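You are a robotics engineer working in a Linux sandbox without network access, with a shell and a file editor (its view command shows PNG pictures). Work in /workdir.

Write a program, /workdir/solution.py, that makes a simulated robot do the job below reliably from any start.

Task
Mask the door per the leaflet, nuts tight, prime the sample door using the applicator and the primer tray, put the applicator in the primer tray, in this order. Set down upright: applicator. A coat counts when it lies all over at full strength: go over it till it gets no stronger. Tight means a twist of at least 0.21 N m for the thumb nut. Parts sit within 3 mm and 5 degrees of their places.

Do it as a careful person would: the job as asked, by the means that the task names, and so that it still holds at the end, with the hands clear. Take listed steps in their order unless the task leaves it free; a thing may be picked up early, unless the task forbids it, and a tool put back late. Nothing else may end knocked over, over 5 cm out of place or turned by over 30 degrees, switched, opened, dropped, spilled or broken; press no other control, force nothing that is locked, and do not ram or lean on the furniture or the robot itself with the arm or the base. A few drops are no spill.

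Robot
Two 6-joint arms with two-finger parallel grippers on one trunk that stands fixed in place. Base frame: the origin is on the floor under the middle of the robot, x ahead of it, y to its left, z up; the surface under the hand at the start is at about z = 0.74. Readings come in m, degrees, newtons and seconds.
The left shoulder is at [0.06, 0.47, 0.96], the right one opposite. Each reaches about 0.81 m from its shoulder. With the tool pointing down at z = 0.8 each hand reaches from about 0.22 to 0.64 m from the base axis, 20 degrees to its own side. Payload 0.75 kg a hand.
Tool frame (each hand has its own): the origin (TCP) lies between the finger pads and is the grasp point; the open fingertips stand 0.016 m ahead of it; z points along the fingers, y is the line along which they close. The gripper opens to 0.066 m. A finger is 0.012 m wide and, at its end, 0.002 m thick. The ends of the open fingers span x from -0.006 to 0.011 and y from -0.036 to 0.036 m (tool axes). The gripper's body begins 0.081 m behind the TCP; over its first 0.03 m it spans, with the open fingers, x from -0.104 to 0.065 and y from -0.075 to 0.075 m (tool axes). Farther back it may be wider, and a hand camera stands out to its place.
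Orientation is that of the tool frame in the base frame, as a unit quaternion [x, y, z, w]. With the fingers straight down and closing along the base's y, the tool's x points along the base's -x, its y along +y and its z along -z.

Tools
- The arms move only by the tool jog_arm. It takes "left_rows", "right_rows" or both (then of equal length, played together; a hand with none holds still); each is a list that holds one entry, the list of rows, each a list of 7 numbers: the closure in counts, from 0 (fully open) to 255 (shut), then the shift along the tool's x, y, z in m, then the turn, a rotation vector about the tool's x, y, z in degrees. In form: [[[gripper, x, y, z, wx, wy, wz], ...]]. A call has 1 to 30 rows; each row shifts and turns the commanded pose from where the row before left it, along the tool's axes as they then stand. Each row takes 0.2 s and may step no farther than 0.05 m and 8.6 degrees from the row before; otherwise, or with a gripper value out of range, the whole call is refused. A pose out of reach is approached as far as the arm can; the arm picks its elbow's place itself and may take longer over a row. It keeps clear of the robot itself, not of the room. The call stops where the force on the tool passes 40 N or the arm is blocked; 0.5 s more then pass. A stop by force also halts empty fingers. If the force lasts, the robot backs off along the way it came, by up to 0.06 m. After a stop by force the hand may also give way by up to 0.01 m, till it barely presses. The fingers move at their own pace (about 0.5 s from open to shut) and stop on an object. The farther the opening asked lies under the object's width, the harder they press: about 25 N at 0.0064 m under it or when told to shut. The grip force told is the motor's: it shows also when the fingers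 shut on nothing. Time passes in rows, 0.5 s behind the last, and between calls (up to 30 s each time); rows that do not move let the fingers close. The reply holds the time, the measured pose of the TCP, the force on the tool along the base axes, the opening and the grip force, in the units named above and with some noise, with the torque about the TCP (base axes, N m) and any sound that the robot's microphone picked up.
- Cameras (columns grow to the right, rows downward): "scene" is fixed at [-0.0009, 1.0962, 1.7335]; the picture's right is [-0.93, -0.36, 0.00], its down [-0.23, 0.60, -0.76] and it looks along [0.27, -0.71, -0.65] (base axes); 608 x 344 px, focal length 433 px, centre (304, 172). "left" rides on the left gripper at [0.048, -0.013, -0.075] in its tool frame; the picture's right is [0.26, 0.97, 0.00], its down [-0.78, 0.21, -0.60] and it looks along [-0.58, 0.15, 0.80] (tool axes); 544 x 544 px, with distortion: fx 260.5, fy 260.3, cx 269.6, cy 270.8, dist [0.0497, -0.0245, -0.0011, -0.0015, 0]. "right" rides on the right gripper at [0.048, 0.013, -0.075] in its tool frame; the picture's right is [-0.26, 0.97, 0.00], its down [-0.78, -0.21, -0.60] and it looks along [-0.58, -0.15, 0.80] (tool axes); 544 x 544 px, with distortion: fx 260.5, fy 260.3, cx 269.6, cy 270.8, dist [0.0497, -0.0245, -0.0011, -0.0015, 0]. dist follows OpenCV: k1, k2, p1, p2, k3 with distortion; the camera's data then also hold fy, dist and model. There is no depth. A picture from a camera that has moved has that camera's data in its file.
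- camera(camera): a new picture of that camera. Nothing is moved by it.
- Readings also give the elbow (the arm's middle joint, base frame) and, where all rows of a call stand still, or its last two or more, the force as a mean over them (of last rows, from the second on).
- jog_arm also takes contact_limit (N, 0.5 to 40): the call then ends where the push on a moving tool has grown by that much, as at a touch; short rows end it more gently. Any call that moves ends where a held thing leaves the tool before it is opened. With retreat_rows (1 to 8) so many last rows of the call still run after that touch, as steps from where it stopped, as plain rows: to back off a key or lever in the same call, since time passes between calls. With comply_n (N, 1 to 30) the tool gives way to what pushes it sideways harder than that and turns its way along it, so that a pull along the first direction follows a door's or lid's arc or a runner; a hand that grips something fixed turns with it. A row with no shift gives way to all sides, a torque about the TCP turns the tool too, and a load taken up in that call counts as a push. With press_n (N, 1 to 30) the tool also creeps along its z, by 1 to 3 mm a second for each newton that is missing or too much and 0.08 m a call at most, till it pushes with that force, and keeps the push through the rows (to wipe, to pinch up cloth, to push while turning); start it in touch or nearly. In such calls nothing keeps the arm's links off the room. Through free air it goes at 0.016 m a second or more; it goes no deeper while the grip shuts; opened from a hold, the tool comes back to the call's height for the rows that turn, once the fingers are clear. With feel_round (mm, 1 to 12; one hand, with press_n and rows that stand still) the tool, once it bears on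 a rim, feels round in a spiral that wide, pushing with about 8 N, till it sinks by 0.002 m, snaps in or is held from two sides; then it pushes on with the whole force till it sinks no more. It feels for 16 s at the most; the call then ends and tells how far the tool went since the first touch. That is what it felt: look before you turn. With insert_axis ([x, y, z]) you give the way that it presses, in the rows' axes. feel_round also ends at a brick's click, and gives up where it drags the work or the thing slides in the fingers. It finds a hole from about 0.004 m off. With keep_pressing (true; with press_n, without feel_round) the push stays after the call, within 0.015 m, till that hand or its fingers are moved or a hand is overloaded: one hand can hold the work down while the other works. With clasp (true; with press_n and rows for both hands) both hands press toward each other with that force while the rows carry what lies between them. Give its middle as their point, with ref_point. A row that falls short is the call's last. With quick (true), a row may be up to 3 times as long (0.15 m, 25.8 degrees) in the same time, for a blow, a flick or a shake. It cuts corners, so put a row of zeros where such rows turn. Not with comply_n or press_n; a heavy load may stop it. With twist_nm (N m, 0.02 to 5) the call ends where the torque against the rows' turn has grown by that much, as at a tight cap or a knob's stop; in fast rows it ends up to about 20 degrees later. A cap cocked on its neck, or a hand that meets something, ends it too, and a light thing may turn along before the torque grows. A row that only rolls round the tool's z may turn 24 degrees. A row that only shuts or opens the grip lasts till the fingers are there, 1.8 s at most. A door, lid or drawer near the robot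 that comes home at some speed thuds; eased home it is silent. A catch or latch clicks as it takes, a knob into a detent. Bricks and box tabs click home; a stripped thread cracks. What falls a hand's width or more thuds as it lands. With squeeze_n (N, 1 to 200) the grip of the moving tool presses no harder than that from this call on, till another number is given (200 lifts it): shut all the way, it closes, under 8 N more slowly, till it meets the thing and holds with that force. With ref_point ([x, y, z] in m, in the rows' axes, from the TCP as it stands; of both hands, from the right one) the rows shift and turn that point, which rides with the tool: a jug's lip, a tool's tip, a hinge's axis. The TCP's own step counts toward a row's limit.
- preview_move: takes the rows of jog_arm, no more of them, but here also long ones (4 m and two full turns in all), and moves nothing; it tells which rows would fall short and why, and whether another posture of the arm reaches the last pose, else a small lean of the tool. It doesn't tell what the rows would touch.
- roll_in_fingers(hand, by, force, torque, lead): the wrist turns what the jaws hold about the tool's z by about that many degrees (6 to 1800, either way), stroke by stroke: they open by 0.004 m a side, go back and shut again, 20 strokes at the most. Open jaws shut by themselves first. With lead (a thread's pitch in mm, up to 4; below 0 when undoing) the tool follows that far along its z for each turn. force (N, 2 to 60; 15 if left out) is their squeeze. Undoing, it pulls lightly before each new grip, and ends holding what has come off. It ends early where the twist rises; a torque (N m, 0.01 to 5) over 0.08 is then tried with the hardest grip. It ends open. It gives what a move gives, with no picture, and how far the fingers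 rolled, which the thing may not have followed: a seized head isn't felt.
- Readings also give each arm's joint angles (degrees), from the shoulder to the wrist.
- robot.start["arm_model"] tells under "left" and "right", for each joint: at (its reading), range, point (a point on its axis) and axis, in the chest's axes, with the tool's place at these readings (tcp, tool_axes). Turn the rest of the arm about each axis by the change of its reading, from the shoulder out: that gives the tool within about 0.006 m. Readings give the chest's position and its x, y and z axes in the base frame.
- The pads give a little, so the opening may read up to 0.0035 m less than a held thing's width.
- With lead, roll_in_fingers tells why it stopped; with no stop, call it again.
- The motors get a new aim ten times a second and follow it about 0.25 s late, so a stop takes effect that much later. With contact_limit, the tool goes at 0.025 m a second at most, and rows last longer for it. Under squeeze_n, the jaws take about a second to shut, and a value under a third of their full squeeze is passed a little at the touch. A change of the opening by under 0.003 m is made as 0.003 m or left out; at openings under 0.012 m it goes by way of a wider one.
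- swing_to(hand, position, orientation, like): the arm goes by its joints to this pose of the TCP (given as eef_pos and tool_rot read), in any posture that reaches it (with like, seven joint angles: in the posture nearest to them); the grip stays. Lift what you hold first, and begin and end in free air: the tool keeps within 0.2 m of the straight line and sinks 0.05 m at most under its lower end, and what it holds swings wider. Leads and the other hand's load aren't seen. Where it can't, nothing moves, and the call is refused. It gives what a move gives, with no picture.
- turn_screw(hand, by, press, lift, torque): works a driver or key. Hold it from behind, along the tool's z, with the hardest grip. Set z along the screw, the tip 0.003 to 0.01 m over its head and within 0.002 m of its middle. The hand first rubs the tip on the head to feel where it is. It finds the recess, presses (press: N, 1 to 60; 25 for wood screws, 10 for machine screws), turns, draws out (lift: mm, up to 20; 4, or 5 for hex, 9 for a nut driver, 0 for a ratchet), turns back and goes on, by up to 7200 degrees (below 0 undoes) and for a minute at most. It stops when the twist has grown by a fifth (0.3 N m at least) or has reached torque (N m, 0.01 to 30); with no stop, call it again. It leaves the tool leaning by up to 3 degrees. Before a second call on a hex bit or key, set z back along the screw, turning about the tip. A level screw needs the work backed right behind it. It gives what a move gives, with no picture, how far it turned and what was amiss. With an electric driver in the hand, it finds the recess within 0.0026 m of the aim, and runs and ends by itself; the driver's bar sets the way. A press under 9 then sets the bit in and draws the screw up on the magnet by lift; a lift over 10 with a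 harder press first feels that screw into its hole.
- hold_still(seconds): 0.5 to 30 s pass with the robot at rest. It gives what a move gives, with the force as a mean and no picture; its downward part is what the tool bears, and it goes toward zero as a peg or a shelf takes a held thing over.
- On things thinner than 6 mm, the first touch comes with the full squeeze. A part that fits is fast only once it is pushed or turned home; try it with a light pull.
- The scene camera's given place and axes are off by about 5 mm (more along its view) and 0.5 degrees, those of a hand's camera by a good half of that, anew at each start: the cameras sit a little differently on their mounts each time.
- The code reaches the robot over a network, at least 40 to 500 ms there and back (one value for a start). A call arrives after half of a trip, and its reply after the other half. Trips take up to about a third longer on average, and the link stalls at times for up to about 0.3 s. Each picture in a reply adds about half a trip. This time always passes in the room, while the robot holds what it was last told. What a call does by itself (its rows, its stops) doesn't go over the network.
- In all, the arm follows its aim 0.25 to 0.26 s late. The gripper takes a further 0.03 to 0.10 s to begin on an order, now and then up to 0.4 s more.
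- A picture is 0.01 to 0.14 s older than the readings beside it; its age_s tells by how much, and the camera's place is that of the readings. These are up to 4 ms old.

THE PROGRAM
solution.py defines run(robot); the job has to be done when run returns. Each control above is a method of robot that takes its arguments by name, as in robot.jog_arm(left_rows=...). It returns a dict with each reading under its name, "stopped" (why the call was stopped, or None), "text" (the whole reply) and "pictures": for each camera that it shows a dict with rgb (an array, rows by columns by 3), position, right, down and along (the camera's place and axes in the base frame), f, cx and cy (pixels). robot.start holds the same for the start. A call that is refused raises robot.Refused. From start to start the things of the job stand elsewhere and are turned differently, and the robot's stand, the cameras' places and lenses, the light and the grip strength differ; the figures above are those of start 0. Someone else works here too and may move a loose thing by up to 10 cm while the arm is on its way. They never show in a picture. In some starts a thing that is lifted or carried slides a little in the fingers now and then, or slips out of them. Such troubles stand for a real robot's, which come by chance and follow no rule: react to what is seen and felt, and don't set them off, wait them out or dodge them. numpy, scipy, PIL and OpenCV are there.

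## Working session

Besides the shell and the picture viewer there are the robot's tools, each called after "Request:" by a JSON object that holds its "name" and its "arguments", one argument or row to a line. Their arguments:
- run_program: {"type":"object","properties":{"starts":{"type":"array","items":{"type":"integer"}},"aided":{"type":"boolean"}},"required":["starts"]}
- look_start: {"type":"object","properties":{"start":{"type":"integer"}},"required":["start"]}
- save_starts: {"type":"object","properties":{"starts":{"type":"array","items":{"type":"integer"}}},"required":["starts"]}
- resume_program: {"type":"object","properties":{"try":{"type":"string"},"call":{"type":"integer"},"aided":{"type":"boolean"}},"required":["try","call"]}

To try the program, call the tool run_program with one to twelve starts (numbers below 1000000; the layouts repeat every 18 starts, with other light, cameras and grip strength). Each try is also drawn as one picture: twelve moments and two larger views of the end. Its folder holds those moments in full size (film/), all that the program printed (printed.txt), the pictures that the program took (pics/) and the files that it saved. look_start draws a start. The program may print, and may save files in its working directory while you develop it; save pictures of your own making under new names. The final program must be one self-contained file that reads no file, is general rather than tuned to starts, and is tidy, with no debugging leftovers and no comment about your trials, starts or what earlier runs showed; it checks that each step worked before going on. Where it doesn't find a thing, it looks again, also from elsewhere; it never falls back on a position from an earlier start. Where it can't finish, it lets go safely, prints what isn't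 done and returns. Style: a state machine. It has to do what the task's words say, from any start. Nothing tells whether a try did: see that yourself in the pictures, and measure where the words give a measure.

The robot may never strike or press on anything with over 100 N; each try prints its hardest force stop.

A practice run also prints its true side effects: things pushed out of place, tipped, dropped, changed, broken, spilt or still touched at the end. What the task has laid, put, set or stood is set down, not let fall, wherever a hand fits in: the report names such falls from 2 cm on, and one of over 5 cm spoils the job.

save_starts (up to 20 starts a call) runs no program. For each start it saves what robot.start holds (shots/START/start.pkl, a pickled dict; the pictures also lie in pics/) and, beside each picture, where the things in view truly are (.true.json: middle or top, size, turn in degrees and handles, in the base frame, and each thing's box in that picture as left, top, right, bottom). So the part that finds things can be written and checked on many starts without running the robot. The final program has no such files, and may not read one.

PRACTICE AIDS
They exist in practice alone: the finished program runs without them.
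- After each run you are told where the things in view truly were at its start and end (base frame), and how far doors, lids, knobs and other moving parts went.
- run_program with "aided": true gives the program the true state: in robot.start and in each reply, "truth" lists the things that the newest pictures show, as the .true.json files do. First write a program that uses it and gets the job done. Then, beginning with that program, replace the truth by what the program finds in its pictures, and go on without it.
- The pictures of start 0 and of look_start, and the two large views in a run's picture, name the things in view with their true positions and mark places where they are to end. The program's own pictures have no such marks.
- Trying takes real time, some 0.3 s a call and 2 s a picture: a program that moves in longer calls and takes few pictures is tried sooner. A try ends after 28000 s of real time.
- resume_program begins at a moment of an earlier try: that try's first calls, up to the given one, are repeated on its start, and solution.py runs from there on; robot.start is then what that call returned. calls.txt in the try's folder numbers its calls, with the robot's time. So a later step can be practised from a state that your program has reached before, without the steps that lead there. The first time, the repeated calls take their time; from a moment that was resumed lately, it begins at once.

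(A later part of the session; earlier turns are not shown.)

```bash
cd /workdir && ls && ls src dev && cat dev/mk2.sh && cat dev/e53.py && wc -l src/*.py solution.py
```

```text
dev
mont.py
out.txt
pics
runs
shots
solution.py
src
start0
view
dev:
base.py
cal.pkl
cam.pkl
e2.py
e3.py
e4.py
e41.py
e42.py
e43.py
e44.py
e45.py
e46.py
e50.py
e51.py
e52.py
e53.py
ed.py
kin.py
lay.py
m1.py
m10.py
m11.py
m12.py
m13.py
m14.py
m15.py
m2.py
m3.py
m4.py
m5.py
m6.py
m7.py
m8.py
m9.py
mk.sh
mk2.sh
off.py
p1.py
p2.py
p3.py
plot.py
show.sh
src_v1
src_v2
src_v3
src_v4
src_v5
src_v6
src_v7
t1.py
t10.py
t11.py
t12.py
t13.py
t14.py
t15.py
t16.py
t17.py
t18.py
t19.py
t2.py
t20.py
t21.py
t22.py
t23.py
t24.py
t25.py
t26.py
t27.py
t28.py
t29.py
t3.py
t30.py
t31.py
t32.py
t33.py
t34.py
t35.py
t4.py
t40.py
t41.py
t42.py
t43.py
t44.py
t45.py
t46.py
t47.py
t48.py
t5.py
t50.py
t51.py
t52.py
t53.py
t54.py
t55.py
t56.py
t57.py
t6.py
t7.py
t8.py
t9.py
util.py
vis.py
x1.py
x10.py
x11.py
x12.py
x13.py
x14.py
x15.py
x2.py
x3.py
x4.py
x5.py
x6.py
x7.py
x8.py
x9.py
x_cal.py
x_coat.py
x_log.py
y_log.py
z_drop.py
z_drop2.py

src:
a_geo.py
b_shapes.py
c_eye.py
d_arm.py
e_bench.py
f_cell.py
g_job.py
#!/bin/bash
# concatenate source modules (and an experiment) into one program
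cd /workdir; cat "$@" | grep -v -E '^from [a-z]_[a-z]+ import' > solution.py
from y_log import *
def run(robot):
    job=restore(robot,'039_start137/state_0114.pkl')
    for s in job.seats: pass
    drive(job, lambda j: not j.seats[3].empty)
   157 src/a_geo.py
    92 src/b_shapes.py
   225 src/c_eye.py
   251 src/d_arm.py
   286 src/e_bench.py
   340 src/f_cell.py
   472 src/g_job.py
  1930 solution.py
  3753 total
```

```bash
cd /workdir && cat src/g_job.py
```

```text
from f_cell import *


# ---------------------------------------------------------------- masking

NUT_SEAT, NUT_START, PITCH = DOOR_TOP + 2 * PLATE, 0.044, 0.00125
STROKE_OPENING, KNURL = 0.044, 18 * DEG
TIGHT = 0.21  # newton metres


class Seat:
    """The place of a part that goes over posts, and how far below their tips it lies."""

    def __init__(self, name, kind, pose, depth):
        self.name, self.kind, self.pose, self.depth = name, kind, pose, depth
        self.part = None
        self.twist = None  # that a nut resists with, once it has been run down

    @property
    def empty(self):
        return not (self.part and self.part.mounted)

    @property
    def loose(self):
        return self.kind is THUMB_NUT and self.twist is None

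    def offsets(self, pose):
        """How far each hole of the part at this pose lies from its place."""
        holes = self.kind.shape.holes
        return min((apply(pose, holes) - apply(goal, holes) for goal in self.kind.alike(self.pose)), key=np.linalg.norm)

    def height(self, part):
        return self.offsets(part.pose)[:, 2].max()

    def bears(self, part):
        return part.kind is self.kind and np.linalg.norm(self.offsets(part.pose), axis=1).max() < 0.0045

    def fill(self, part):
        self.part, part.pose, part.mounted = part, self.pose.copy(), True


def leaflet_seats():
    """The parts in the order in which they go on."""
    ends = [Seat(f'{name} end shield', END, frame(at=(0, side * PIN_Y, DOOR_TOP)), PIN_TOP - DOOR_TOP)
            for name, side in (('left', 1), ('right', -1))]
    flanks = [Seat(f'{name} side shield', SIDE, frame(rot_z(-side * 90 * DEG), (side * (POST_X - HOLE_Y), 0, DOOR_TOP)),
                   STUD_TOP - DOOR_TOP) for name, side in (('far', 1), ('near', -1))]
    nuts = [Seat(f'{name} thumb nut', THUMB_NUT, frame(at=(side * POST_X, 0, NUT_START)), STUD_TOP - NUT_START)
            for name, side in (('far', 1), ('near', -1))]
    return ends + flanks + nuts


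def feel(arm, top, shifts, wiggle, **options):
    """Moves the load by these shifts from where it has the tool at the top pose, turning it to and fro."""
    part = top @ inverse(arm.hold)
    with contextlib.suppress(Stopped):
        arm.trace([nudged(part, np.r_[by, wiggle * np.sin(1.1 * k) * UP]) @ arm.hold for k, by in enumerate(shifts)]
                  + [shifted(top, shifts[-1][2] * UP)], **options)


def slide_home(cell, arm, seat):
    """Lowers the held part straight down for as long as it sinks."""
    last = np.inf
    while 0.004 < seat.height(arm.load) < last - 0.001:
        last = seat.height(arm.load)
        with contextlib.suppress(Stopped):
            arm.glide(shifted(arm.tool, -last * UP), 0.003, free=False)
        cell.look(arm)


def thread_on(cell, arm, seat, goal):
    """Feels the held part onto its posts, circling as it sinks, and lowers it all the way."""
    part = arm.load
    cell.hover(arm, goal, seat.depth + 0.005)
    for radius, wiggle in ((0.0012, 0.2), (0.0025, 0.5), (0.003, 0.7), (0.004, 1.0), (0.005, 1.3)):
        top = shifted(goal @ arm.hold, seat.depth * UP)
        with contextlib.suppress(Stopped):
            arm.settle(shifted(top, 0.003 * UP), 0.001, inverse(arm.hold)[:3, 3], 0.1 if seat.kind.period else 0.01, 4)
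        seeking = [*np.outer([0.001, -0.001, -0.003], UP), *spiral((0.0007, radius), (0.003, 0.006), 2.5)]
        feel(arm, top, seeking, wiggle * DEG)
        cell.look(arm)
        if seat.height(part) < seat.depth - 0.002:
            sinking = spiral((0.001, 0.001), (0.006, seat.depth + 0.001), 1 + 60 * seat.depth)
            feel(arm, top, sinking, wiggle * DEG, free=False)
            cell.look(arm)
            slide_home(cell, arm, seat)
            if seat.height(part) < seat.depth / 2:
                return
        arm.glide(shifted(arm.tool, (top[2, 3] + 0.007 - arm.tool[2, 3]) * UP), free=False)
        cell.look(arm)
    raise Trouble(f'the {seat.name} does not go onto its posts')


def far_views(cell, arm, pose):
    """Views of a place from farther and farther off."""
    for distance in (0.2, 0.26):
        tool = viewpoint(arm, cell.space(), pose[:3, 3], distance, 20 * DEG)
        if tool is not None:
            cell.travel(arm, tool)
            yield arm.look()


def sits(cell, arm, seat, part):
    """Looks whether the part lies at its seat, from nearby and then from farther off."""
    spread = [0.005] * 3 + [0.05, 0.05, 0.05 if part.kind.period else 1e-4]
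    for view in itertools.chain([arm.look()], far_views(cell, arm, seat.pose)):
        fit = Fit(part.kind.shape, part.pose, [cell.past_others(part.pose, view, part)], spread)
        if fit.sound:
            part.pose = fit.pose
            if seat.bears(part):
                return True
    return False


def stroke_pose(nut, grasp, heading):
    return frame(rot_z(heading), nut.pose[:3, 3]) @ grasp.tool


def stroke_plan(cell, nut):
    """The arm, the grasp and the headings of the longest free clockwise stroke about the nut."""
    space, hand, best = cell.space(nut), hand_points(STROKE_OPENING), (0, None, None, None)
    for arm, grasp in itertools.product(cell.arms, THUMB_NUT.grasps):
        def free(heading):
            tool = stroke_pose(nut, grasp, heading)
            low = frame(tool[:3, :3], tool[:3, 3] + (NUT_SEAT - nut.pose[2, 3]) * UP)
            return max(effort(arm.solve(tool)), effort(arm.solve(low))) < 2.4 and space.clearance(low, hand) > 0.003

        ahead = arm.bearing(nut.pose[:3, 3]) + (np.pi if grasp.lean < 0 else 0)
        for fine, run in itertools.groupby(ahead + np.arange(105, -106, -5) * DEG, free):
            headings = list(run)
            worth = fine * grasp.usual * (headings[0] - headings[-1]) * np.cos(grasp.lean)
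            if worth > best[0]:
                best = worth, arm, grasp, headings
    if best[0] < 12 * DEG:
        raise Trouble('no hand can turn the thumb nut')
    return best[1:]


def see_height(nut, view):
    """Updates the height of a nut on its stud; tells whether it shows there."""
    fit = Fit(NUT, nut.pose, [view], [0.001, 0.001, 0.002, 0.005, 0.005, 1e-4], (8, 4, 3))
    if fit.sound:
        nut.pose[2, 3] = fit.pose[2, 3]
    return fit.sound


def reach_round(cell, arm, nut, tool):
    """Brings the open fingers round a nut, if it is still on its stud."""
    arm.closure = closure_for(STROKE_OPENING)
    cell.travel(arm, backed_off(tool))
    if not see_height(nut, arm.look()):
        nut.mounted = any(see_height(nut, view) for view in far_views(cell, arm, nut.pose))
        if not nut.mounted:
            raise Trouble('the thumb nut is not on its stud')
        cell.travel(arm, backed_off(tool))
    arm.glide(tool)


def swivel(arm, nut, grasp, headings, goal, **options):
    """Turns the hand round the nut from the nearest of these headings to the goal; shut, it does not rise."""
    now = min(headings, key=lambda heading: np.linalg.norm(change_of(stroke_pose(nut, grasp, heading), arm.tool)))
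    way = np.linspace(now, goal, 2 + int(abs(goal - now) / (8 * DEG)))[1:]
    sag = min(0, (arm.tool - stroke_pose(nut, grasp, now))[2, 3]) * (arm.closure == 255)
    arm.trace([shifted(stroke_pose(nut, grasp, heading), sag * UP) for heading in way], free=False, **options)


def stroke(arm, nut, grasp, headings, goal):
    """Grips the nut and turns it; gives the twist that the wrist is left with, or None if the turn was stopped."""
    arm.closure = 255
    with contextlib.suppress(Stopped):
        swivel(arm, nut, grasp, headings, goal, rest=False)
    if arm.width < grasp.span - 0.006:
        raise Trouble('the fingers have slipped off the thumb nut')
    arm.closure, axis = closure_for(STROKE_OPENING), arm.tool[:3, 2]
    return None if arm.reply['stopped'] else np.dot(arm.reply[f'{arm.name}_ft_torque'], axis) / axis[2]


def run_down(cell, nut):
    """Turns a nut down, in short strokes at the start and toward the end, till the full grip slips round it.

    Gives the twist of the hardest strokes beyond that of the strokes in which the nut ran free.
    """
    arm, grasp, headings = stroke_plan(cell, nut)
    middle = np.mean(headings)
    reach_round(cell, arm, nut, stroke_pose(nut, grasp, middle))
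    free, near = [0.1], []
    turned = overrun = twist = unseen = 0
    while twist < TIGHT and overrun < 2600 * DEG:
        to_go = (nut.pose[2, 3] - NUT_SEAT - 0.0012) / PITCH * 360 * DEG
        sweep = min(np.ptp(headings), 70 * DEG + turned / 3, max(50 * DEG, to_go))
        swivel(arm, nut, grasp, headings, middle + sweep / 2)
        arm.settle(stroke_pose(nut, grasp, middle + sweep / 2), 0.002, THUMB_NUT.pad, 0.005, 3)
        unseen = 0 if see_height(nut, arm.look()) else unseen + 1
        if unseen > 2 or turned - overrun > 10 * 360 * DEG:
            raise Trouble('the thumb nut is not seen to come down')
        short = min(KNURL, sweep / 2) * (0.382 * len(near) % 1)  # a slipping grip's twist swells with each knurl
        low, felt = nut.pose[2, 3] < NUT_SEAT + 0.0025, stroke(arm, nut, grasp, headings, middle - sweep / 2 + short)
        if felt is not None:
            (near if low else free).append(felt)
        twist = sorted(near)[-3] - np.median(free) if len(near) >= 3 else 0
        turned, overrun = turned + sweep, overrun + sweep * low
        nut.pose[2, 3] = max(NUT_SEAT, nut.pose[2, 3] - PITCH * sweep / (360 * DEG))
    swivel(arm, nut, grasp, headings, middle)
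    arm.glide(backed_off(arm.tool))
    return twist


# ---------------------------------------------------------------- priming

PATCH = np.array([(x, y, 0) for x in np.linspace(-0.005, 0.005, 6) for y in np.linspace(-0.006, 0.006, 6)])
PATCHES = np.array([PATCH + (x, y, PANEL_TOP)
                    for x in np.linspace(-0.033, 0.033, 4) for y in np.linspace(-0.06, 0.06, 5)])
PRESS = 0.008  # how far below a surface the arm aims to press the pad on it
FULL_COAT, BARE_WOOD, STRONGER = 0.125, 0.24, 0.035  # in warmth of colour


def wipe_station(cell, applicator):
    """The middle of the panel and then its corners, for each way round that the pad can lie square in it."""
    return Station([panel_poses(turn, 0.0045) for turn in np.arange(4) * 90 * DEG], cell.space(applicator))


def rub(cell, arm, poses):
    """Lowers the pad at the first pose, slides it through the others and back, and lifts it."""
    tools = [shifted(pose @ arm.hold, -PRESS * UP) for pose in [*poses, poses[0]]]
    arm.glide(tools[0], 0.005, rest=False)
    height = (arm.tool @ inverse(arm.hold) - poses[0])[2, 3]
    if abs(height) > 0.006:
        raise Trouble('the applicator does not lie on the surface')
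    arm.trace([tool for leg in itertools.pairwise(tools) for tool in line(*leg, 0.008)], rest=False, free=False)
    arm.glide(shifted(poses[0] @ arm.hold, 0.035 * UP), free=False)
    cell.look(arm)


def coat_warmth(cell, arm):
    """How warm in colour each patch of the panel is: primer is grey, wood is not. Looks past the applicator."""
    def past_hand(view):
        return view.past([apply(arm.tool_at(view.read) @ inverse(arm.hold), solid) for solid in APPLICATOR.solids])

    def shown(view):
        view = view.past([solid for thing in cell.things if thing.mounted for solid in thing.solids()])
        pixels, depth = view.project(PATCHES)
        return pixels, (sample(view.blind.astype(np.float32), pixels, 1) < 0.01) & (depth > 0.03)

    trial, space, points, options = past_hand(arm.look()), cell.space(arm.load), cell.swept(arm), []
    for by in itertools.product(np.arange(-0.15, 0.16, 0.05), np.arange(-0.2, 0.21, 0.05), (0.04, 0.09)):
        tool = shifted(arm.tool, by)
        if effort(arm.solve(tool)) < 2 and space.clearance(tool, points) > 0.015:
            trial.pose = arm.camera_at(arm.solve(tool))
            options.append((tool, shown(trial)[1].mean(1) > 0.7, np.linalg.norm(by)))
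    warmth = np.full(len(PATCHES), np.nan)
    for _ in range(min(5, len(options))):
        unseen = np.isnan(warmth)
        tool, expected, _ = options.pop(np.argmax([(o[1] & unseen).sum() - 4 * o[2] for o in options]))
        if (expected & unseen).any():
            cell.travel(arm, tool)
            view = past_hand(cell.look(arm))
            pixels, visible = shown(view)
            colour = np.minimum(sample(view.rgb, pixels) * view.balance, 232)
            for k in np.flatnonzero(unseen & (visible.mean(1) > 0.3)):
                red, _, blue = np.median(colour[k, visible[k]], 0)
                warmth[k] = np.log((red + 1) / (blue + 1))
    return warmth


# ---------------------------------------------------------------- the state machine

class State(enum.Enum):
    CALIBRATE = enum.auto()
    SURVEY = enum.auto()
    MOUNT = enum.auto()
    TIGHTEN = enum.auto()
    DIP = enum.auto()
    WIPE = enum.auto()
    STOW = enum.auto()
    RECOVER = enum.auto()
    GIVE_UP = enum.auto()
    FINISH = enum.auto()
    DONE = enum.auto()


class Job:
    """Each state is the method of its name: it does one step, checks it and gives the next state."""

    PATIENCE = 5  # troubles in a row

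    def __init__(self, robot):
        self.robot = robot
        self.cell = None
        self.state = State.CALIBRATE
        self.troubles = 0
        self.seats = leaflet_seats()
        self.dips = self.rounds = 0
        self.fresh = False
        self.warmth = None
        self.primed = self.stowed = False

    def run(self):
        while self.state is not State.DONE:
            self.step()

    def step(self):
        try:
            self.state = getattr(self, self.state.name.lower())()
        except (Trouble, self.robot.Refused, np.linalg.LinAlgError) as trouble:
            print(f'{self.state.name.lower()}: {trouble}')
            self.troubles += 1
            if self.state in (State.GIVE_UP, State.FINISH) or self.cell is None:
                self.report()
                self.state = State.DONE
            else:
                self.state = State.RECOVER if self.troubles <= self.PATIENCE else State.GIVE_UP

    def undone(self):
        """What is still to do, in order, each with its state."""
        steps = [(State.MOUNT, f'putting on the {seat.name}') for seat in self.seats if seat.empty]
        steps += [(State.TIGHTEN, f'tightening the {seat.name}') for seat in self.seats if seat.loose]
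        steps += [(State.WIPE if self.fresh else State.DIP, 'priming the door')] * (not self.primed)
        return steps + [(State.STOW, 'putting the applicator in the tray')] * (not self.stowed)

    def advance(self):
        self.troubles = 0
        return self.next_state()

    def next_state(self):
        return self.undone()[0][0] if self.undone() else State.FINISH

    def report(self):
        for _, step in self.undone():
            print('not done:', step)
        for seat in self.seats:
            if seat.twist is not None and seat.twist < TIGHT:
                print(f'not confirmed: that the {seat.name} is tight')

    def some(self, kind):
        if not self.cell.loose(kind):
            raise Trouble(f'no {kind.name} has been found')
        return self.cell.loose(kind)

    def the(self, kind):
        return self.some(kind)[0]

    def tray_station(self):
        return self.cell.station(self.the(PAD_TOOL), [shifted(self.the(PRIMER_TRAY).pose, PRIMER_TOP * UP)], 15 * DEG)

    def over_tray(self, also=(), later=()):
        """Brings the applicator over the tray and sees that the tray is still there."""
        cell, tray = self.cell, self.the(PRIMER_TRAY)
        arm, (pose,) = cell.fetch(self.the(PAD_TOOL), [self.tray_station(), *also], later)
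        cell.hover(arm, pose, 0.03)
        cell.watch(arm, tray)
        pose = frame(pose[:3, :3], (*tray.pose[:2, 3], PRIMER_TOP))
        arm.glide(shifted(pose @ arm.hold, 0.014 * UP))
        cell.watch(arm, tray, (16, 8, 4, 3))
        return arm, pose

    # -- the states

    def calibrate(self):
        cell = self.cell = self.cell or Cell(self.robot)
        for arm in cell.arms:
            if len(arm.sightings) < 7:
                for each in cell.arms:
                    cell.park(each)
                cell.calibrate(arm)
                if len(arm.sightings) < 7:
                    raise Trouble(f'the {arm.name} hand has not seen the door often enough')
                cell.scan(arm)
        cell.leaflet = leaflet_boxes(cell.views)
        return State.SURVEY

    def survey(self):
        cell = self.cell
        for swerve in (0, 45 * DEG, -45 * DEG):
            if swerve or not cell.views:
                for arm in sorted(cell.arms, key=lambda arm: arm.parked):
                    cell.scan(arm, swerve)
            if cell.take_stock():
                break
        cell.views = []
        for applicator in cell.loose(PAD_TOOL):
            applicator.wet = self.dips > 0
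        for seat, thing in itertools.product(self.seats, cell.things):
            if seat.empty and seat.bears(thing):
                seat.fill(thing)
        return self.next_state()

    def mount(self):
        cell, seat = self.cell, next(seat for seat in self.seats if seat.empty)
        part = min(self.some(seat.kind), key=lambda part: (
            best_leg(cell.arms, seat.kind, [cell.station(part, [pose]) for pose in (part.pose, seat.pose)])[0],
            np.linalg.norm((part.pose - seat.pose)[:3, 3])))
        arm, (goal,) = cell.fetch(part, [cell.station(part, [seat.pose])])
        thread_on(cell, arm, seat, goal)
        cell.release(arm)
        arm.grip(OPEN_WIDTH)
        if not sits(cell, arm, seat, part):
            raise Trouble(f'the {seat.name} does not lie at its place')
        seat.fill(part)
        return self.advance()

    def tighten(self):
        seat = next(seat for seat in self.seats if seat.loose)
        seat.twist = run_down(self.cell, seat.part)
        print(f'the {seat.name} is down and resists with {seat.twist:.2f} N m')
        return self.advance()

    def dip(self):
        cell, applicator = self.cell, self.the(PAD_TOOL)
        on_panel = [pose for turn in np.arange(6) * 30 * DEG for pose in panel_poses(turn, 0.007)]
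        arm, pose = self.over_tray([cell.station(applicator, on_panel)], [wipe_station(cell, applicator)])
        self.dips, applicator.wet = self.dips + 1, True
        rub(cell, arm, [shifted(pose, (x, y, 0)) for x, y in [(0, 0), *rectangle(0.008, 0.008)]])
        self.fresh = True
        return State.WIPE

    def wipe(self):
        cell, applicator = self.cell, self.the(PAD_TOOL)
        arm, (middle, *corners) = cell.fetch(applicator, [wipe_station(cell, applicator)], [self.tray_station()])
        cell.hover(arm, middle, 0.02)
        midline = [(corners[0] + corners[1]) / 2, (corners[2] + corners[3]) / 2]
        rub(cell, arm, [middle, *corners * 3, corners[0], *midline])
        before, self.warmth, self.rounds = self.warmth, coat_warmth(cell, arm), self.rounds + 1
        warmest = np.nanmax(self.warmth)
        settled = before is not None and not (before - self.warmth > STRONGER).any()
        self.primed = settled and warmest < (BARE_WOOD if self.dips > 1 else FULL_COAT)
        if not self.primed and self.rounds >= 6:
            return State.GIVE_UP
        self.fresh = warmest < FULL_COAT
        return self.advance()

    def stow(self):
        arm, pose = self.over_tray()
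        self.cell.set_down(arm, pose)
        self.stowed = True
        return self.advance()

    def recover(self):
        """Frees the hands, then has everything looked for anew."""
        cell = self.cell
        for arm in cell.arms:
            if arm.holding:
                try:
                    arm.glide(shifted(arm.tool, 0.03 * UP), free=False)
                except Stopped:  # the load is caught
                    cell.let_down(arm)
                else:
                    cell.look(arm)
                    cell.put_aside(arm)
            elif not arm.parked and arm.tool[2, 3] < 0.12:
                arm.load = None
                arm.grip(min(OPEN_WIDTH, max(arm.width + 0.016, 0.03)))
                arm.glide(backed_off(arm.tool), free=False)
            arm.load = None
        if any(len(arm.sightings) < 7 for arm in cell.arms):
            return State.CALIBRATE
        cell.views = []
        return State.SURVEY

    def give_up(self):
        if self.cell.holder():
            self.cell.let_down(self.cell.holder())
        return State.FINISH

    def finish(self):
        for arm in self.cell.arms:
            self.cell.park(arm)
        self.report()
        return State.DONE


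def run(robot):
    Job(robot).run()
```

```bash
cd /workdir && cat src/f_cell.py && cat dev/y_log.py
```

```text
from e_bench import *


# ---------------------------------------------------------------- the work cell

TABLE_HEIGHT, TABLE_EDGE = 0.74, -0.185
LONGEST_SLIDE = 0.012  # in the fingers, before a thing is gripped anew


def panel_poses(turn, margin):
    """Poses of the pad at this turn: in the middle of the panel, then in each corner at a margin from the walls."""
    room = PANEL - np.abs(rot_z(turn)[:2, :2]) @ PAD - 2 * margin
    return [frame(rot_z(turn), (x, y, PANEL_TOP)) for x, y in [(0, 0), *rectangle(*room)]]


class Cell:
    """The robot with all that it has found out about the table."""

    def __init__(self, robot):
        self.robot = robot
        self.base = inverse(frame(at=self.door_place() + TABLE_HEIGHT * UP))
        self.arms = [Arm(robot, name, self.base) for name in ('left', 'right')]
        self.fixed = fixed_boxes(self.base)
        self.leaflet = [(np.eye(4), (0.2, -0.32, 0), (0.4, 0.35, 0.12)),  # ample room for it till it has been seen
                        (np.eye(4), (0.26, -0.32, 0), (0.4, 0.35, 0.28))]
        self.things = []
        self.views = []
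        self.handled = set()

    def door_place(self):
        """Roughly where the door lies, in the base frame with the table at height zero."""
        pictures = self.robot.start['pictures']
        for _ in range(3):
            views = [View(picture, shifted(camera_pose(picture), -TABLE_HEIGHT * UP), colour_cast(picture['rgb']))
                     for picture in pictures.values()]
            score, pose = max((best_places([view], 'wood', DOOR.prisms[0][0], DOOR_TOP, (0.15, -0.5), (0.85, 0.5),
                                           np.arange(-30, 31, 5) * DEG, 1, 0.005)[0] for view in views),
                              key=lambda found: found[0])
            if score > 0.45:
                return pose[:3, 3]
            pictures = {name: self.robot.camera(camera=name)['pictures'][name] for name in pictures}
        raise Trouble('the door is not to be seen')

    def loose(self, kind):
        return [thing for thing in self.things if thing.kind is kind and not thing.mounted]

    def space(self, *without):
        return Space(self.fixed + self.leaflet + [box for t in self.things if t not in without for box in t.boxes()])

    # -- getting about

    def swept(self, arm):
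        """Points on the hand and on its load."""
        points = hand_points(round(max(arm.width, OPEN_WIDTH * (1 - arm.closure / 255)), 3))
        if arm.load:
            carried = apply(inverse(arm.hold), arm.load.kind.shape.points)
            points = np.r_[points, np.c_[carried, np.zeros(len(carried))]]
        return points

    def park(self, arm):
        if not arm.parked:
            arm.closure = 0
            goal = frame(pointing(-arm.side * 20 * DEG), apply(self.base, (0.30, arm.side * 0.47, 1.0)))
            arm.swing(route(arm, goal, self.space(), self.swept(arm)), 1.3, False)
            arm.parked = True

    def travel(self, arm, goal, pace=1.0, rest=True):
        """Moves an arm by a free way, with the other one parked."""
        for other in self.arms:
            if other is not arm:
                self.park(other)
        arm.swing(route(arm, goal, self.space(arm.load), self.swept(arm)), pace, rest)

    # -- looking

    def calibration_poses(self, arm, count):
        """The readings for looks at the door that tell most about the arm's errors."""
        random, space, choices = np.random.default_rng(len(self.views)), self.space(), []
        for _ in range(3000):
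            lean, bank, roll, distance = random.uniform((-15, -25, -100, 0.2), (50, 25, 100, 0.3))
            axes = pointing(arm.bearing(np.zeros(3)), lean * DEG, bank * DEG) @ rot_z(roll * DEG)
            tool = sighted(arm, axes, DOOR_TOP * UP, distance)
            read, strays = arm.solve(tool), [shifted(tool, by) for by in ((0.05, 0, 0), -0.05 * UP)]
            if read is not None and min(space.clearance(stray, hand_points(OPEN_WIDTH)) for stray in strays) >= 0.03:
                back = inverse(arm.camera_at(read))
                slopes = np.array([change_of(np.eye(4), arm.camera_at(read, arm.errors + 1e-3 * error) @ back)
                                   for error in np.diag(arm.SPREAD)]) / np.repeat([3e-7, 1.5e-6], 3)
                choices.append((read, slopes @ slopes.T))
                if len(choices) == 120:
                    break
        known, chosen = np.eye(len(arm.SPREAD)), []
        while choices and len(chosen) < count:
            read, gain = choices.pop(np.argmax([np.linalg.slogdet(known + gain)[1] for _, gain in choices]))
            known += gain
            chosen.append(read)
        return chosen

    def calibrate(self, arm):
        """Looks at the bare door from all round to learn where the hand and its camera truly are."""
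        poses, views = self.calibration_poses(arm, 10), []
        while poses:
            arm.swing([poses.pop(np.argmin([np.abs(read - arm.read).max() for read in poses]))], 1.3, False)
            view, guess = arm.look(), np.eye(4)
            if len(arm.sightings) < 2:
                guess = best_places([view], 'wood', DOOR.prisms[0][0], DOOR_TOP, (-0.25, -0.25), (0.25, 0.25),
                                    np.arange(-10, 11, 5) * DEG, 1, 0.004)[0][1]
            fit = Fit(DOOR, guess, [view], [0.03] * 3 + [0.08] * 3, (30, 16, 8, 4, 3))
            if fit.count > 100 and fit.share > 0.7:
                arm.sight(view, fit)
            views.append(view)
        for view in views:
            view.pose = arm.camera_at(view.read)
        self.views += views

    def scan(self, arm, swerve=0.0):
        """Looks over the arm's side of the table from above."""
        for x, y in ((0.0, 0.0), (-0.19, 0.0), (-0.15, 0.16), (0.08, 0.18), (0.06, 0.44), (-0.12, 0.40)):
            tool = viewpoint(arm, self.space(), np.array([x, arm.side * y, 0]), 0.33, 5 * DEG, swerve)
            if tool is not None:
                self.travel(arm, tool, 1.3, False)
                self.views.append(arm.look())

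    def past_others(self, pose, view, *without):
        """The view without the things that stand higher than this pose and may hide it."""
        higher = [thing for thing in self.things if thing not in without and thing.pose[2, 3] > pose[2, 3] + 0.004]
        return view.past([solid for thing in higher for solid in thing.solids()])

    def locate(self, kind, views, guesses, doubt, *without):
        """The sound fits of things of a kind near these poses, apart from one another and the rest; best first."""
        def vacant(pose):
            clear = Space(taken).clearance(pose, np.r_[middle, 0.004][None], False) > 0
            return clear and (pose[2, 3] > 0.02 or jig.clearance(pose, np.array([[0, 0, 0.005, 0]]), False) > 0)

        taken = self.leaflet + [box for thing in self.things if thing not in without for box in thing.boxes()]
        jig, middle, fits, best = Space(self.fixed), kind.shape.prisms[0][2] * UP, [], []
        for guess in filter(vacant, guesses):
            near = [self.past_others(guess, view, *without) for view in clearest(views, apply(guess, middle), 5)]
            fit = near and refit(kind, guess, near, doubt=doubt)
            if fit and np.linalg.norm((fit.pose - guess)[:3, 3]) < 0.025:
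                fits.append(fit)
        for fit in sorted(fits, key=lambda fit: 1.5 * fit.pose[2, 3] - fit.quality):  # one view does not tell heights
            if vacant(fit.pose):
                taken += Thing(kind, fit.pose).boxes()
                best.append(fit)
        return best

    def search(self, kind, hints, wanted):
        """Finds things upright on the table or else, if their kind has been handled, wherever they may have got to."""
        guesses = hints + likely_places(kind, self.views, np.eye(4))
        fits = self.locate(kind, self.views, guesses, LEVEL)
        if kind in self.handled and sum(fit.quality > CLEAR_FIT for fit in fits) < wanted:
            for rest, floor in list(itertools.product(kind.rests, FLOORS))[1:]:
                guesses += likely_places(kind, self.views, shifted(rest, floor * UP))
            fits = self.locate(kind, self.views, guesses, LEVEL if kind is THUMB_NUT else ASKEW)
            fits = [fit for fit in fits if fit.quality > 0.55 or fit.count > 100]
        return [Thing(kind, fit.pose) for fit in fits[:wanted]]

    def take_stock(self):
        """Renews the list of loose things from the views; tells whether all have been found."""
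        hints = {kind: [thing.pose for thing in self.loose(kind)] for kind in KINDS}
        self.things = [thing for thing in self.things if thing.mounted]
        for kind in KINDS:
            wanted = kind.count - sum(thing.kind is kind for thing in self.things)
            if wanted:
                self.things += self.search(kind, hints[kind], wanted)
        return len(self.things) == sum(kind.count for kind in KINDS)

    def check(self, thing, view, reaches):
        """Updates a resting thing's pose from a view; tells whether it shows there, and no better elsewhere."""
        fit = refit(thing.kind, thing.pose, [self.past_others(thing.pose, view, thing)], reaches)
        if fit and fit.quality < CLEAR_FIT:
            place, rest = thing.pose[:2, 3], shifted(thing.pose, thing.pose[:3, 3] * (-1, -1, 0))
            guesses = likely_places(thing.kind, [view], rest, place - 0.25, place + 0.25)
            for rival in self.locate(thing.kind, [view], guesses, LEVEL, thing):
                if rival.count > 1.2 * fit.count and np.linalg.norm((rival.pose - fit.pose)[:3, 3]) > 0.01:
                    return False
        if fit:
            thing.pose = fit.pose
        return fit is not None

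    def look(self, arm):
        """A view from the hand. It also tells how a load sits in the fingers, in which it may have slid down."""
        thing, view = arm.load, arm.look()
        if thing:
            if not arm.holding:
                raise Trouble(f'the {thing.kind.name} is not in the fingers')
            tool, best = arm.tool_at(view.read), None
            for slide in (0, 0.007, 0.014, 0.021):
                fit = Fit(thing.kind.shape, shifted(tool @ inverse(arm.hold), -slide * UP), [view],
                          [0.004, 0.001, 0.004, 1 * DEG, 4 * DEG, 1 * DEG], axes=tool[:3, :3])
                if best is None or fit.count > 1.2 * best.count + 2:
                    best = fit
                if best.share > 0.7:
                    break
            if best.sound:
                arm.hold = inverse(best.pose) @ tool
            thing.pose = arm.tool @ inverse(arm.hold)
        return view

    def watch(self, arm, thing, reaches=(30, 16, 8, 4, 3)):
        """Makes sure that a resting thing and its neighbours are still where they were."""
        view = self.look(arm)
        if not self.check(thing, view, reaches):
            raise Trouble(f'the {thing.kind.name} is not where it was')
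        for other in self.things:
            near = np.linalg.norm((other.pose - thing.pose)[:3, 3]) < 0.2
            if near and not other.mounted and other not in (thing, arm.load):
                hiding = [solid for t in self.things if t is not other for solid in t.solids()]
                if filled(other.kind.shape, other.pose, [view.past(hiding)]) < 0.25:
                    raise Trouble(f'the {other.kind.name} is not where it was')

    # -- handling

    def take(self, arm, thing, grasp):
        """Picks a thing up, looking at it on the way down."""
        arm.closure = 0
        self.travel(arm, backed_off(thing.pose @ grasp.tool))
        self.watch(arm, thing)
        arm.closure = closure_for(grasp.opening)
        arm.glide(shifted(thing.pose @ grasp.tool, 0.002 * UP))
        self.watch(arm, thing, (16, 8, 4, 3))
        arm.settle(thing.pose @ grasp.tool, 0.0018, thing.kind.pad)
        self.handled.add(thing.kind)
        arm.grip(0)
        if abs(arm.width + 0.001 - grasp.span) > 0.004:
            raise Trouble(f'the fingers have missed the {thing.kind.name}')
        arm.load, arm.grasp, arm.hold = thing, grasp, inverse(thing.pose) @ arm.tool
        arm.glide(shifted(arm.tool, 0.03 * UP))
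        self.look(arm)

    def hover(self, arm, pose, height):
        """Carries the load to a height over this pose and sees how it sits in the fingers there."""
        self.travel(arm, shifted(pose @ arm.hold, (height + 0.015) * UP), rest=False)
        self.look(arm)
        arm.glide(shifted(pose @ arm.hold, height * UP))
        self.look(arm)

    def release(self, arm):
        arm.grip(arm.grasp.opening)
        arm.load = None
        arm.glide(backed_off(arm.tool))

    def set_down(self, arm, pose):
        """Lowers the load till it stands at this pose, and lets go."""
        thing = arm.load
        arm.glide(shifted(pose @ arm.hold, -0.004 * UP), 0.004)
        thing.pose = arm.tool @ inverse(arm.hold)
        if thing.pose[2, 3] - pose[2, 3] > 0.007:
            raise Trouble(f'the {thing.kind.name} has met something on its way down')
        thing.pose = shifted(pose, (thing.pose - pose)[:3, 3] * (1, 1, 0))
        self.release(arm)
        self.watch(arm, thing)

    def let_down(self, arm):
        """Lowers the load till it rests on whatever is under it, and lets go."""
        goal = arm.tool
        with contextlib.suppress(Stopped):
            while arm.tool[2, 3] - goal[2, 3] < 0.008 and goal[2, 3] > 0:
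                goal = shifted(goal, -0.008 * UP)
                arm.trace([goal], free=False)
        arm.load.pose = arm.tool @ inverse(arm.hold)
        self.release(arm)

    def put(self, arm, station):
        pose = station.best(arm, arm.grasp)[1][0]
        self.hover(arm, pose, 0.015)
        self.set_down(arm, pose)

    def station(self, thing, poses, period=None):
        """A choice of single poses, each also turned by the thing's period or by another."""
        return Station([[turned] for pose in poses for turned in thing.kind.alike(pose, period)], self.space(thing))

    def resting_places(self, thing):
        """Stations where a thing can be left for a while; a wet one only on the panel."""
        kind, space, poses = thing.kind, self.space(thing), []
        turns = np.arange(0, max(kind.period - DEG, DEG), 30 * DEG)
        if not thing.wet:
            rim = np.c_[kind.shape.points, np.full(len(kind.shape.points), 0.015)]
            beside = (-0.34, -0.26, -0.21, -0.17, 0.17, 0.21, 0.26)
            for x, y, turn in itertools.product((-0.12, -0.05, 0.03), beside, turns):
                pose = frame(rot_z(turn), (x, y, 0))
                if apply(pose, rim[:, :3])[:, 0].min() > TABLE_EDGE and space.clearance(pose, rim, False) > 0:
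                    poses.append(pose)
        if thing.wet or kind is THUMB_NUT:
            poses += [pose for turn in turns for pose in panel_poses(turn, 0.007)]
        if kind is SIDE and len(self.loose(SIDE)) == 2 and not self.loose(END):  # across the end shields' handles
            poses += [frame(rot_z(side * 90 * DEG), (0, 0, DOOR_TOP + 0.018)) for side in (1, -1)]
        return [Station([[turned] for turned in kind.alike(pose)], space) for pose in poses]

    def turning_places(self, thing):
        """Stations where a thing that has toppled can be laid down turned, for a grip from another side."""
        if thing.pose[2, 2] > 0.9:
            return []
        space, pivot = self.space(thing), frame(at=apply(thing.pose, thing.kind.grip))
        poses = [pivot @ frame(rot_z(turn)) @ inverse(pivot) @ thing.pose for turn in np.arange(1, 12) * 30 * DEG]
        body = np.c_[thing.kind.shape.points, np.zeros(len(thing.kind.shape.points))]
        least = min(0.003, space.clearance(thing.pose, body, False) - 0.001)
        return [Station([[turned] for turned in thing.kind.alike(pose)], space) for pose in poses
                if space.clearance(pose, body, False) > least]

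    def plan(self, thing, here, goals, later):
        """The first leg of the best way to the goals: cost, arm, grasp, and the resting place if it needs one."""
        best = (*best_leg(self.arms, thing.kind, [here, *goals], later), None)
        if best[0] > REGRASP_COST * (1.3 + len(later)):
            for place in self.resting_places(thing) + self.turning_places(thing):
                onward = best_leg(self.arms, thing.kind, [*goals, place], later)[0] + REGRASP_COST
                if onward < best[0]:
                    cost, arm, grasp = best_leg(self.arms, thing.kind, [here, place])
                    best = min(best, (cost + onward, arm, grasp, place), key=lambda option: option[0])
        return best

    def holder(self):
        return next((arm for arm in self.arms if arm.load), None)

    def put_aside(self, arm, onward=lambda place: 0):
        """Leaves the load at the resting place that costs least with the onward way from it."""
        best = cheapest([(place.best(arm, arm.grasp)[0], place) for place in self.resting_places(arm.load)], onward)
        if best is None:
            raise Trouble(f'there is no place to leave the {arm.load.kind.name}')
        self.put(arm, best[1])

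    def fetch(self, thing, goals, later=()):
        """Gets a thing into a hand that can work with it at all goals; gives that arm and the first goal's poses."""
        arm = self.holder()
        if arm and (np.linalg.norm((arm.hold - arm.grasp.tool)[:3, 3]) > LONGEST_SLIDE or
                    max(goal.best(arm, arm.grasp)[0] for goal in goals) > 1.5 * REGRASP_COST):
            self.put_aside(arm, lambda place: min(100, best_leg(self.arms, thing.kind, [*goals, place], later)[0]))
        for _ in range(3):
            if not self.holder():
                here = self.station(thing, [thing.pose])
                _, arm, grasp, place = self.plan(thing, here, goals, later)
                if arm is None:
                    break
                thing.pose = here.best(arm, grasp)[1][0]
                self.take(arm, thing, grasp)
                if place:
                    self.put(arm, place)
        if not self.holder():
            raise Trouble(f'the {thing.kind.name} cannot be brought to its place')
        return arm, goals[0].best(arm, arm.grasp)[1]
from g_job import *
import pickle,time,builtins,traceback,faulthandler
np.set_printoptions(precision=2,suppress=True,linewidth=200)
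def yaw_of(pose): return np.arctan2(pose[1,0],pose[0,0])
KN={k.name:k for k in KINDS}
MM=np.repeat([1000,1/DEG],3); LOG=[]; REP=[]; CALLS=[0]; T0=time.time(); SIM=[0]
_OUT=open('out.txt','w')
def say(*a): builtins.print('%4d'%CALLS[0],*[round(float(x),3) if isinstance(x,(float,np.floating)) else x for x in a],file=_OUT,flush=True)
def print(*a): say('!!',*a); builtins.print(*a)
class Spy:
    def __init__(s,robot): s.r=robot; s.start=robot.start; s.Refused=robot.Refused
    def __getattr__(s,k):
        f=getattr(s.r,k)
        def g(**kw):
            CALLS[0]+=1; faulthandler.dump_traceback_later(4000,exit=True,file=_OUT); r=f(**kw); faulthandler.dump_traceback_later(3000,exit=True,file=_OUT); SIM[0]=r.get('time_s',SIM[0])
            if k!='camera': REP.append(dict({q:v for q,v in r.items() if q not in('pictures','text')},n=CALLS[0],kw=kw))
            if r.get('stopped'): say('STOP',r['stopped'][:130],[r[a+'_contact_force'] for a in('left','right') if a+'_rows' in kw])
            for l in r['text'].split('\n'):
                if 'sound' in l or 'heard' in l: say('SOUND',l)
            return r
        return g
def wrap(owner,name,after):
    f=owner[name] if isinstance(owner,dict) else getattr(owner,name)
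    def g(*a,**kw): return after(f,*a,**kw)
    if isinstance(owner,dict): owner[name]=g
    else: setattr(owner,name,g)
def _look(f,a):
    v=f(a); LOG.append(dict(rgb=cv2.imencode('.jpg',v.rgb,[1,97,cv2.IMWRITE_JPEG_SAMPLING_FACTOR,cv2.IMWRITE_JPEG_SAMPLING_FACTOR_444])[1],pose=v.pose,focal=v.focal,centre=v.centre,cast=a.cast,blind=np.packbits(v.blind),arm=a.name,tool=a.tool_at(v.read),n=CALLS[0],width=a.width,load=a.load and a.load.kind.name,hold=a.hold)); v.log=LOG[-1]; return v
wrap(Arm,'look',_look)
FITS=[]; ALL=[]
def _fit(f,s,*a,**kw): f(s,*a,**kw); FITS[:]=[s]; ALL.append(s)
wrap(Fit,'__init__',_fit)
def fs(): s=FITS[0]; return '%d %.2f %.2f'%(s.count,s.share,getattr(s,'quality',-1))
def _check(f,c,t,*a):
    p=t.pose; ALL.clear(); r=f(c,t,*a); FITS[:]=ALL[:1]; say('  check',t.kind.name,change_of(p,t.pose)*MM if r else 'GONE',fs()); return r
wrap(Cell,'check',_check)
def _hold(f,c,a):
    h=a.hold; ALL.clear(); r=f(c,a); FITS[:]=sorted(ALL,key=lambda x:-x.count)[:1]
    if a.load: say('  hold',change_of(inverse(h),inverse(a.hold))*MM,h is not a.hold,fs(),'w',a.width,'at',a.load.pose[:3,3]*1000)
    return r
wrap(Cell,'look',_hold)
def _take(f,c,a,t,g):
    say('take',t.kind.name,a.name,'lean',round(g.lean/DEG),'head',round(g.heading/DEG),'at',t.pose[:3,3]*1000,round(yaw_of(t.pose)/DEG)); f(c,a,t,g); say('  miss',change_of(g.tool,a.hold)*MM,'grip',a.reply[a.name+'_grip_force'])
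wrap(Cell,'take',_take)
def _set(f,c,a,p):
    say('set_down',p[:3,3]*1000,round(yaw_of(p)/DEG)); f(c,a,p)
wrap(Cell,'set_down',_set)
def _rel(f,c,a):
    say('  release at',(a.tool@inverse(a.hold))[:3,3]*1000); f(c,a)
wrap(Cell,'release',_rel)
def _stock(f,c):
    for v in c.views: v.log['pose']=v.pose; v.log['stock']=CALLS[0]
    r=f(c); say('stock complete',r,' | '.join('%s %d %d %d %d tilt %d'%(t.kind.name[:5],*t.pose[:3,3]*1000,yaw_of(t.pose)/DEG,np.arccos(min(1,t.pose[2,2]))/DEG) for t in c.things if not t.mounted)); return r
wrap(Cell,'take_stock',_stock)
def _locate(f,c,k,v,g,d,*w):
    t=time.process_time(); r=f(c,k,v,g,d,*w)
    if len(v)>1: say('  locate',k.name,'askew' if d is ASKEW or len(g)>100 else '',len(g),'cpu %.0f'%(time.process_time()-t),' | '.join('%d %d %d t%d n%d q%.2f'%(*x.pose[:3,3]*1000,np.arccos(min(1,x.pose[2,2]))/DEG,x.count,x.quality) for x in r[:5]))
    return r
wrap(Cell,'locate',_locate)
def _settle(f,a,goal,*r,**kw):
    n=CALLS[0]; ok=f(a,goal,*r,**kw)
    if not ok: say('  unsettled',change_of(goal,a.tool)*MM)
    return ok
wrap(Arm,'settle',_settle)
G=globals()
def _sits(f,c,a,s,p):
    r=f(c,a,s,p); say('  sits',r,s.offsets(p.pose).ravel()*1000,fs()); return r
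wrap(G,'sits',_sits)
def _sh(f,n,v):
    z=n.pose[2,3]; r=f(n,v); d=np.linalg.norm((v.pose-n.pose)[:3,3])
    if not r or d>0.125: say('  height',r,'d %.3f z %.1f->%.1f'%(d,z*1000,n.pose[2,3]*1000),fs(),(FITS[0].pose-n.pose)[:2,3]*1000)
    return r
wrap(G,'see_height',_sh)
def _sp(f,c,n):
    a,g,h=r=f(c,n); say('  strokes',a.name,round(g.lean/DEG),round(h[0]/DEG),round(h[-1]/DEG)); return r
wrap(G,'stroke_plan',_sp)
def _stroke(f,a,n,g,h,goal):
    z=n.pose[2,3]; s=fs(); p=a.tool; t=f(a,n,g,h,goal); d=change_of(p@frame(at=THUMB_NUT.pad),a.tool@frame(at=THUMB_NUT.pad))*MM
    say('  stroke z %.1f'%(z*1000),s,'turn %.0f'%-d[5],'drift',d[:3],'twist',t,'w',a.width); return t
wrap(G,'stroke',_stroke)
def _cw(f,c,a):
    r=f(c,a); say('  coat\n',r.reshape(4,5)); return r
wrap(G,'coat_warmth',_cw)
class Pk(pickle.Pickler):
    def persistent_id(s,o):
        if isinstance(o,Spy): return ('robot',)
        if isinstance(o,Kind): return ('kind',o.name)
        if isinstance(o,Grasp): return [('grasp',k.name,i) for k in KINDS for i,g in enumerate(k.grasps) if g is o][0]
        if isinstance(o,State): return ('state',o.name)
        if isinstance(o,type) and o.__name__ in('Job','Cell','Arm','Thing','Seat','View'): return ('class',o.__name__)
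        if isinstance(o,dict) and 'pictures' in o and o['pictures']: return ('reply',{k:v for k,v in o.items() if k!='pictures'})
def flush(): pickle.dump(LOG,open('log.pkl','wb')); pickle.dump(REP,open('rep.pkl','wb'))
def save(job):
    if job.cell and not job.cell.views: Pk(open('state_%04d.pkl'%CALLS[0],'wb')).dump(job)
def restore(robot,path):
    spy=Spy(robot)
    class Un(pickle.Unpickler):
        def persistent_load(s,p): return {'robot':lambda:spy,'kind':lambda:KN[p[1]],'grasp':lambda:KN[p[1]].grasps[p[2]],'state':lambda:State[p[1]],'class':lambda:G[p[1]],'reply':lambda:p[1]}[p[0]]()
    CALLS[0]=int(path[-8:-4]); return Un(open('/workdir/runs/'+path,'rb')).load()
def drive(job,until=lambda job:False):
    try:
        while job.state is not State.DONE and not until(job):
            save(job); say('==',job.state.name,'real %.0f cpu %.0f sim %.0f'%(time.time()-T0,time.process_time(),SIM[0])); job.step()
            flush()
        say('== END real %.0f cpu %.0f sim %.0f'%(time.time()-T0,time.process_time(),SIM[0]))
    except Exception: say(traceback.format_exc()); raise
    finally: flush(); faulthandler.cancel_dump_traceback_later()
def run(robot):
    import resource
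    drive(Job(Spy(robot))); say('== RSS',resource.getrusage(resource.RUSAGE_SELF).ru_maxrss//1024)
```

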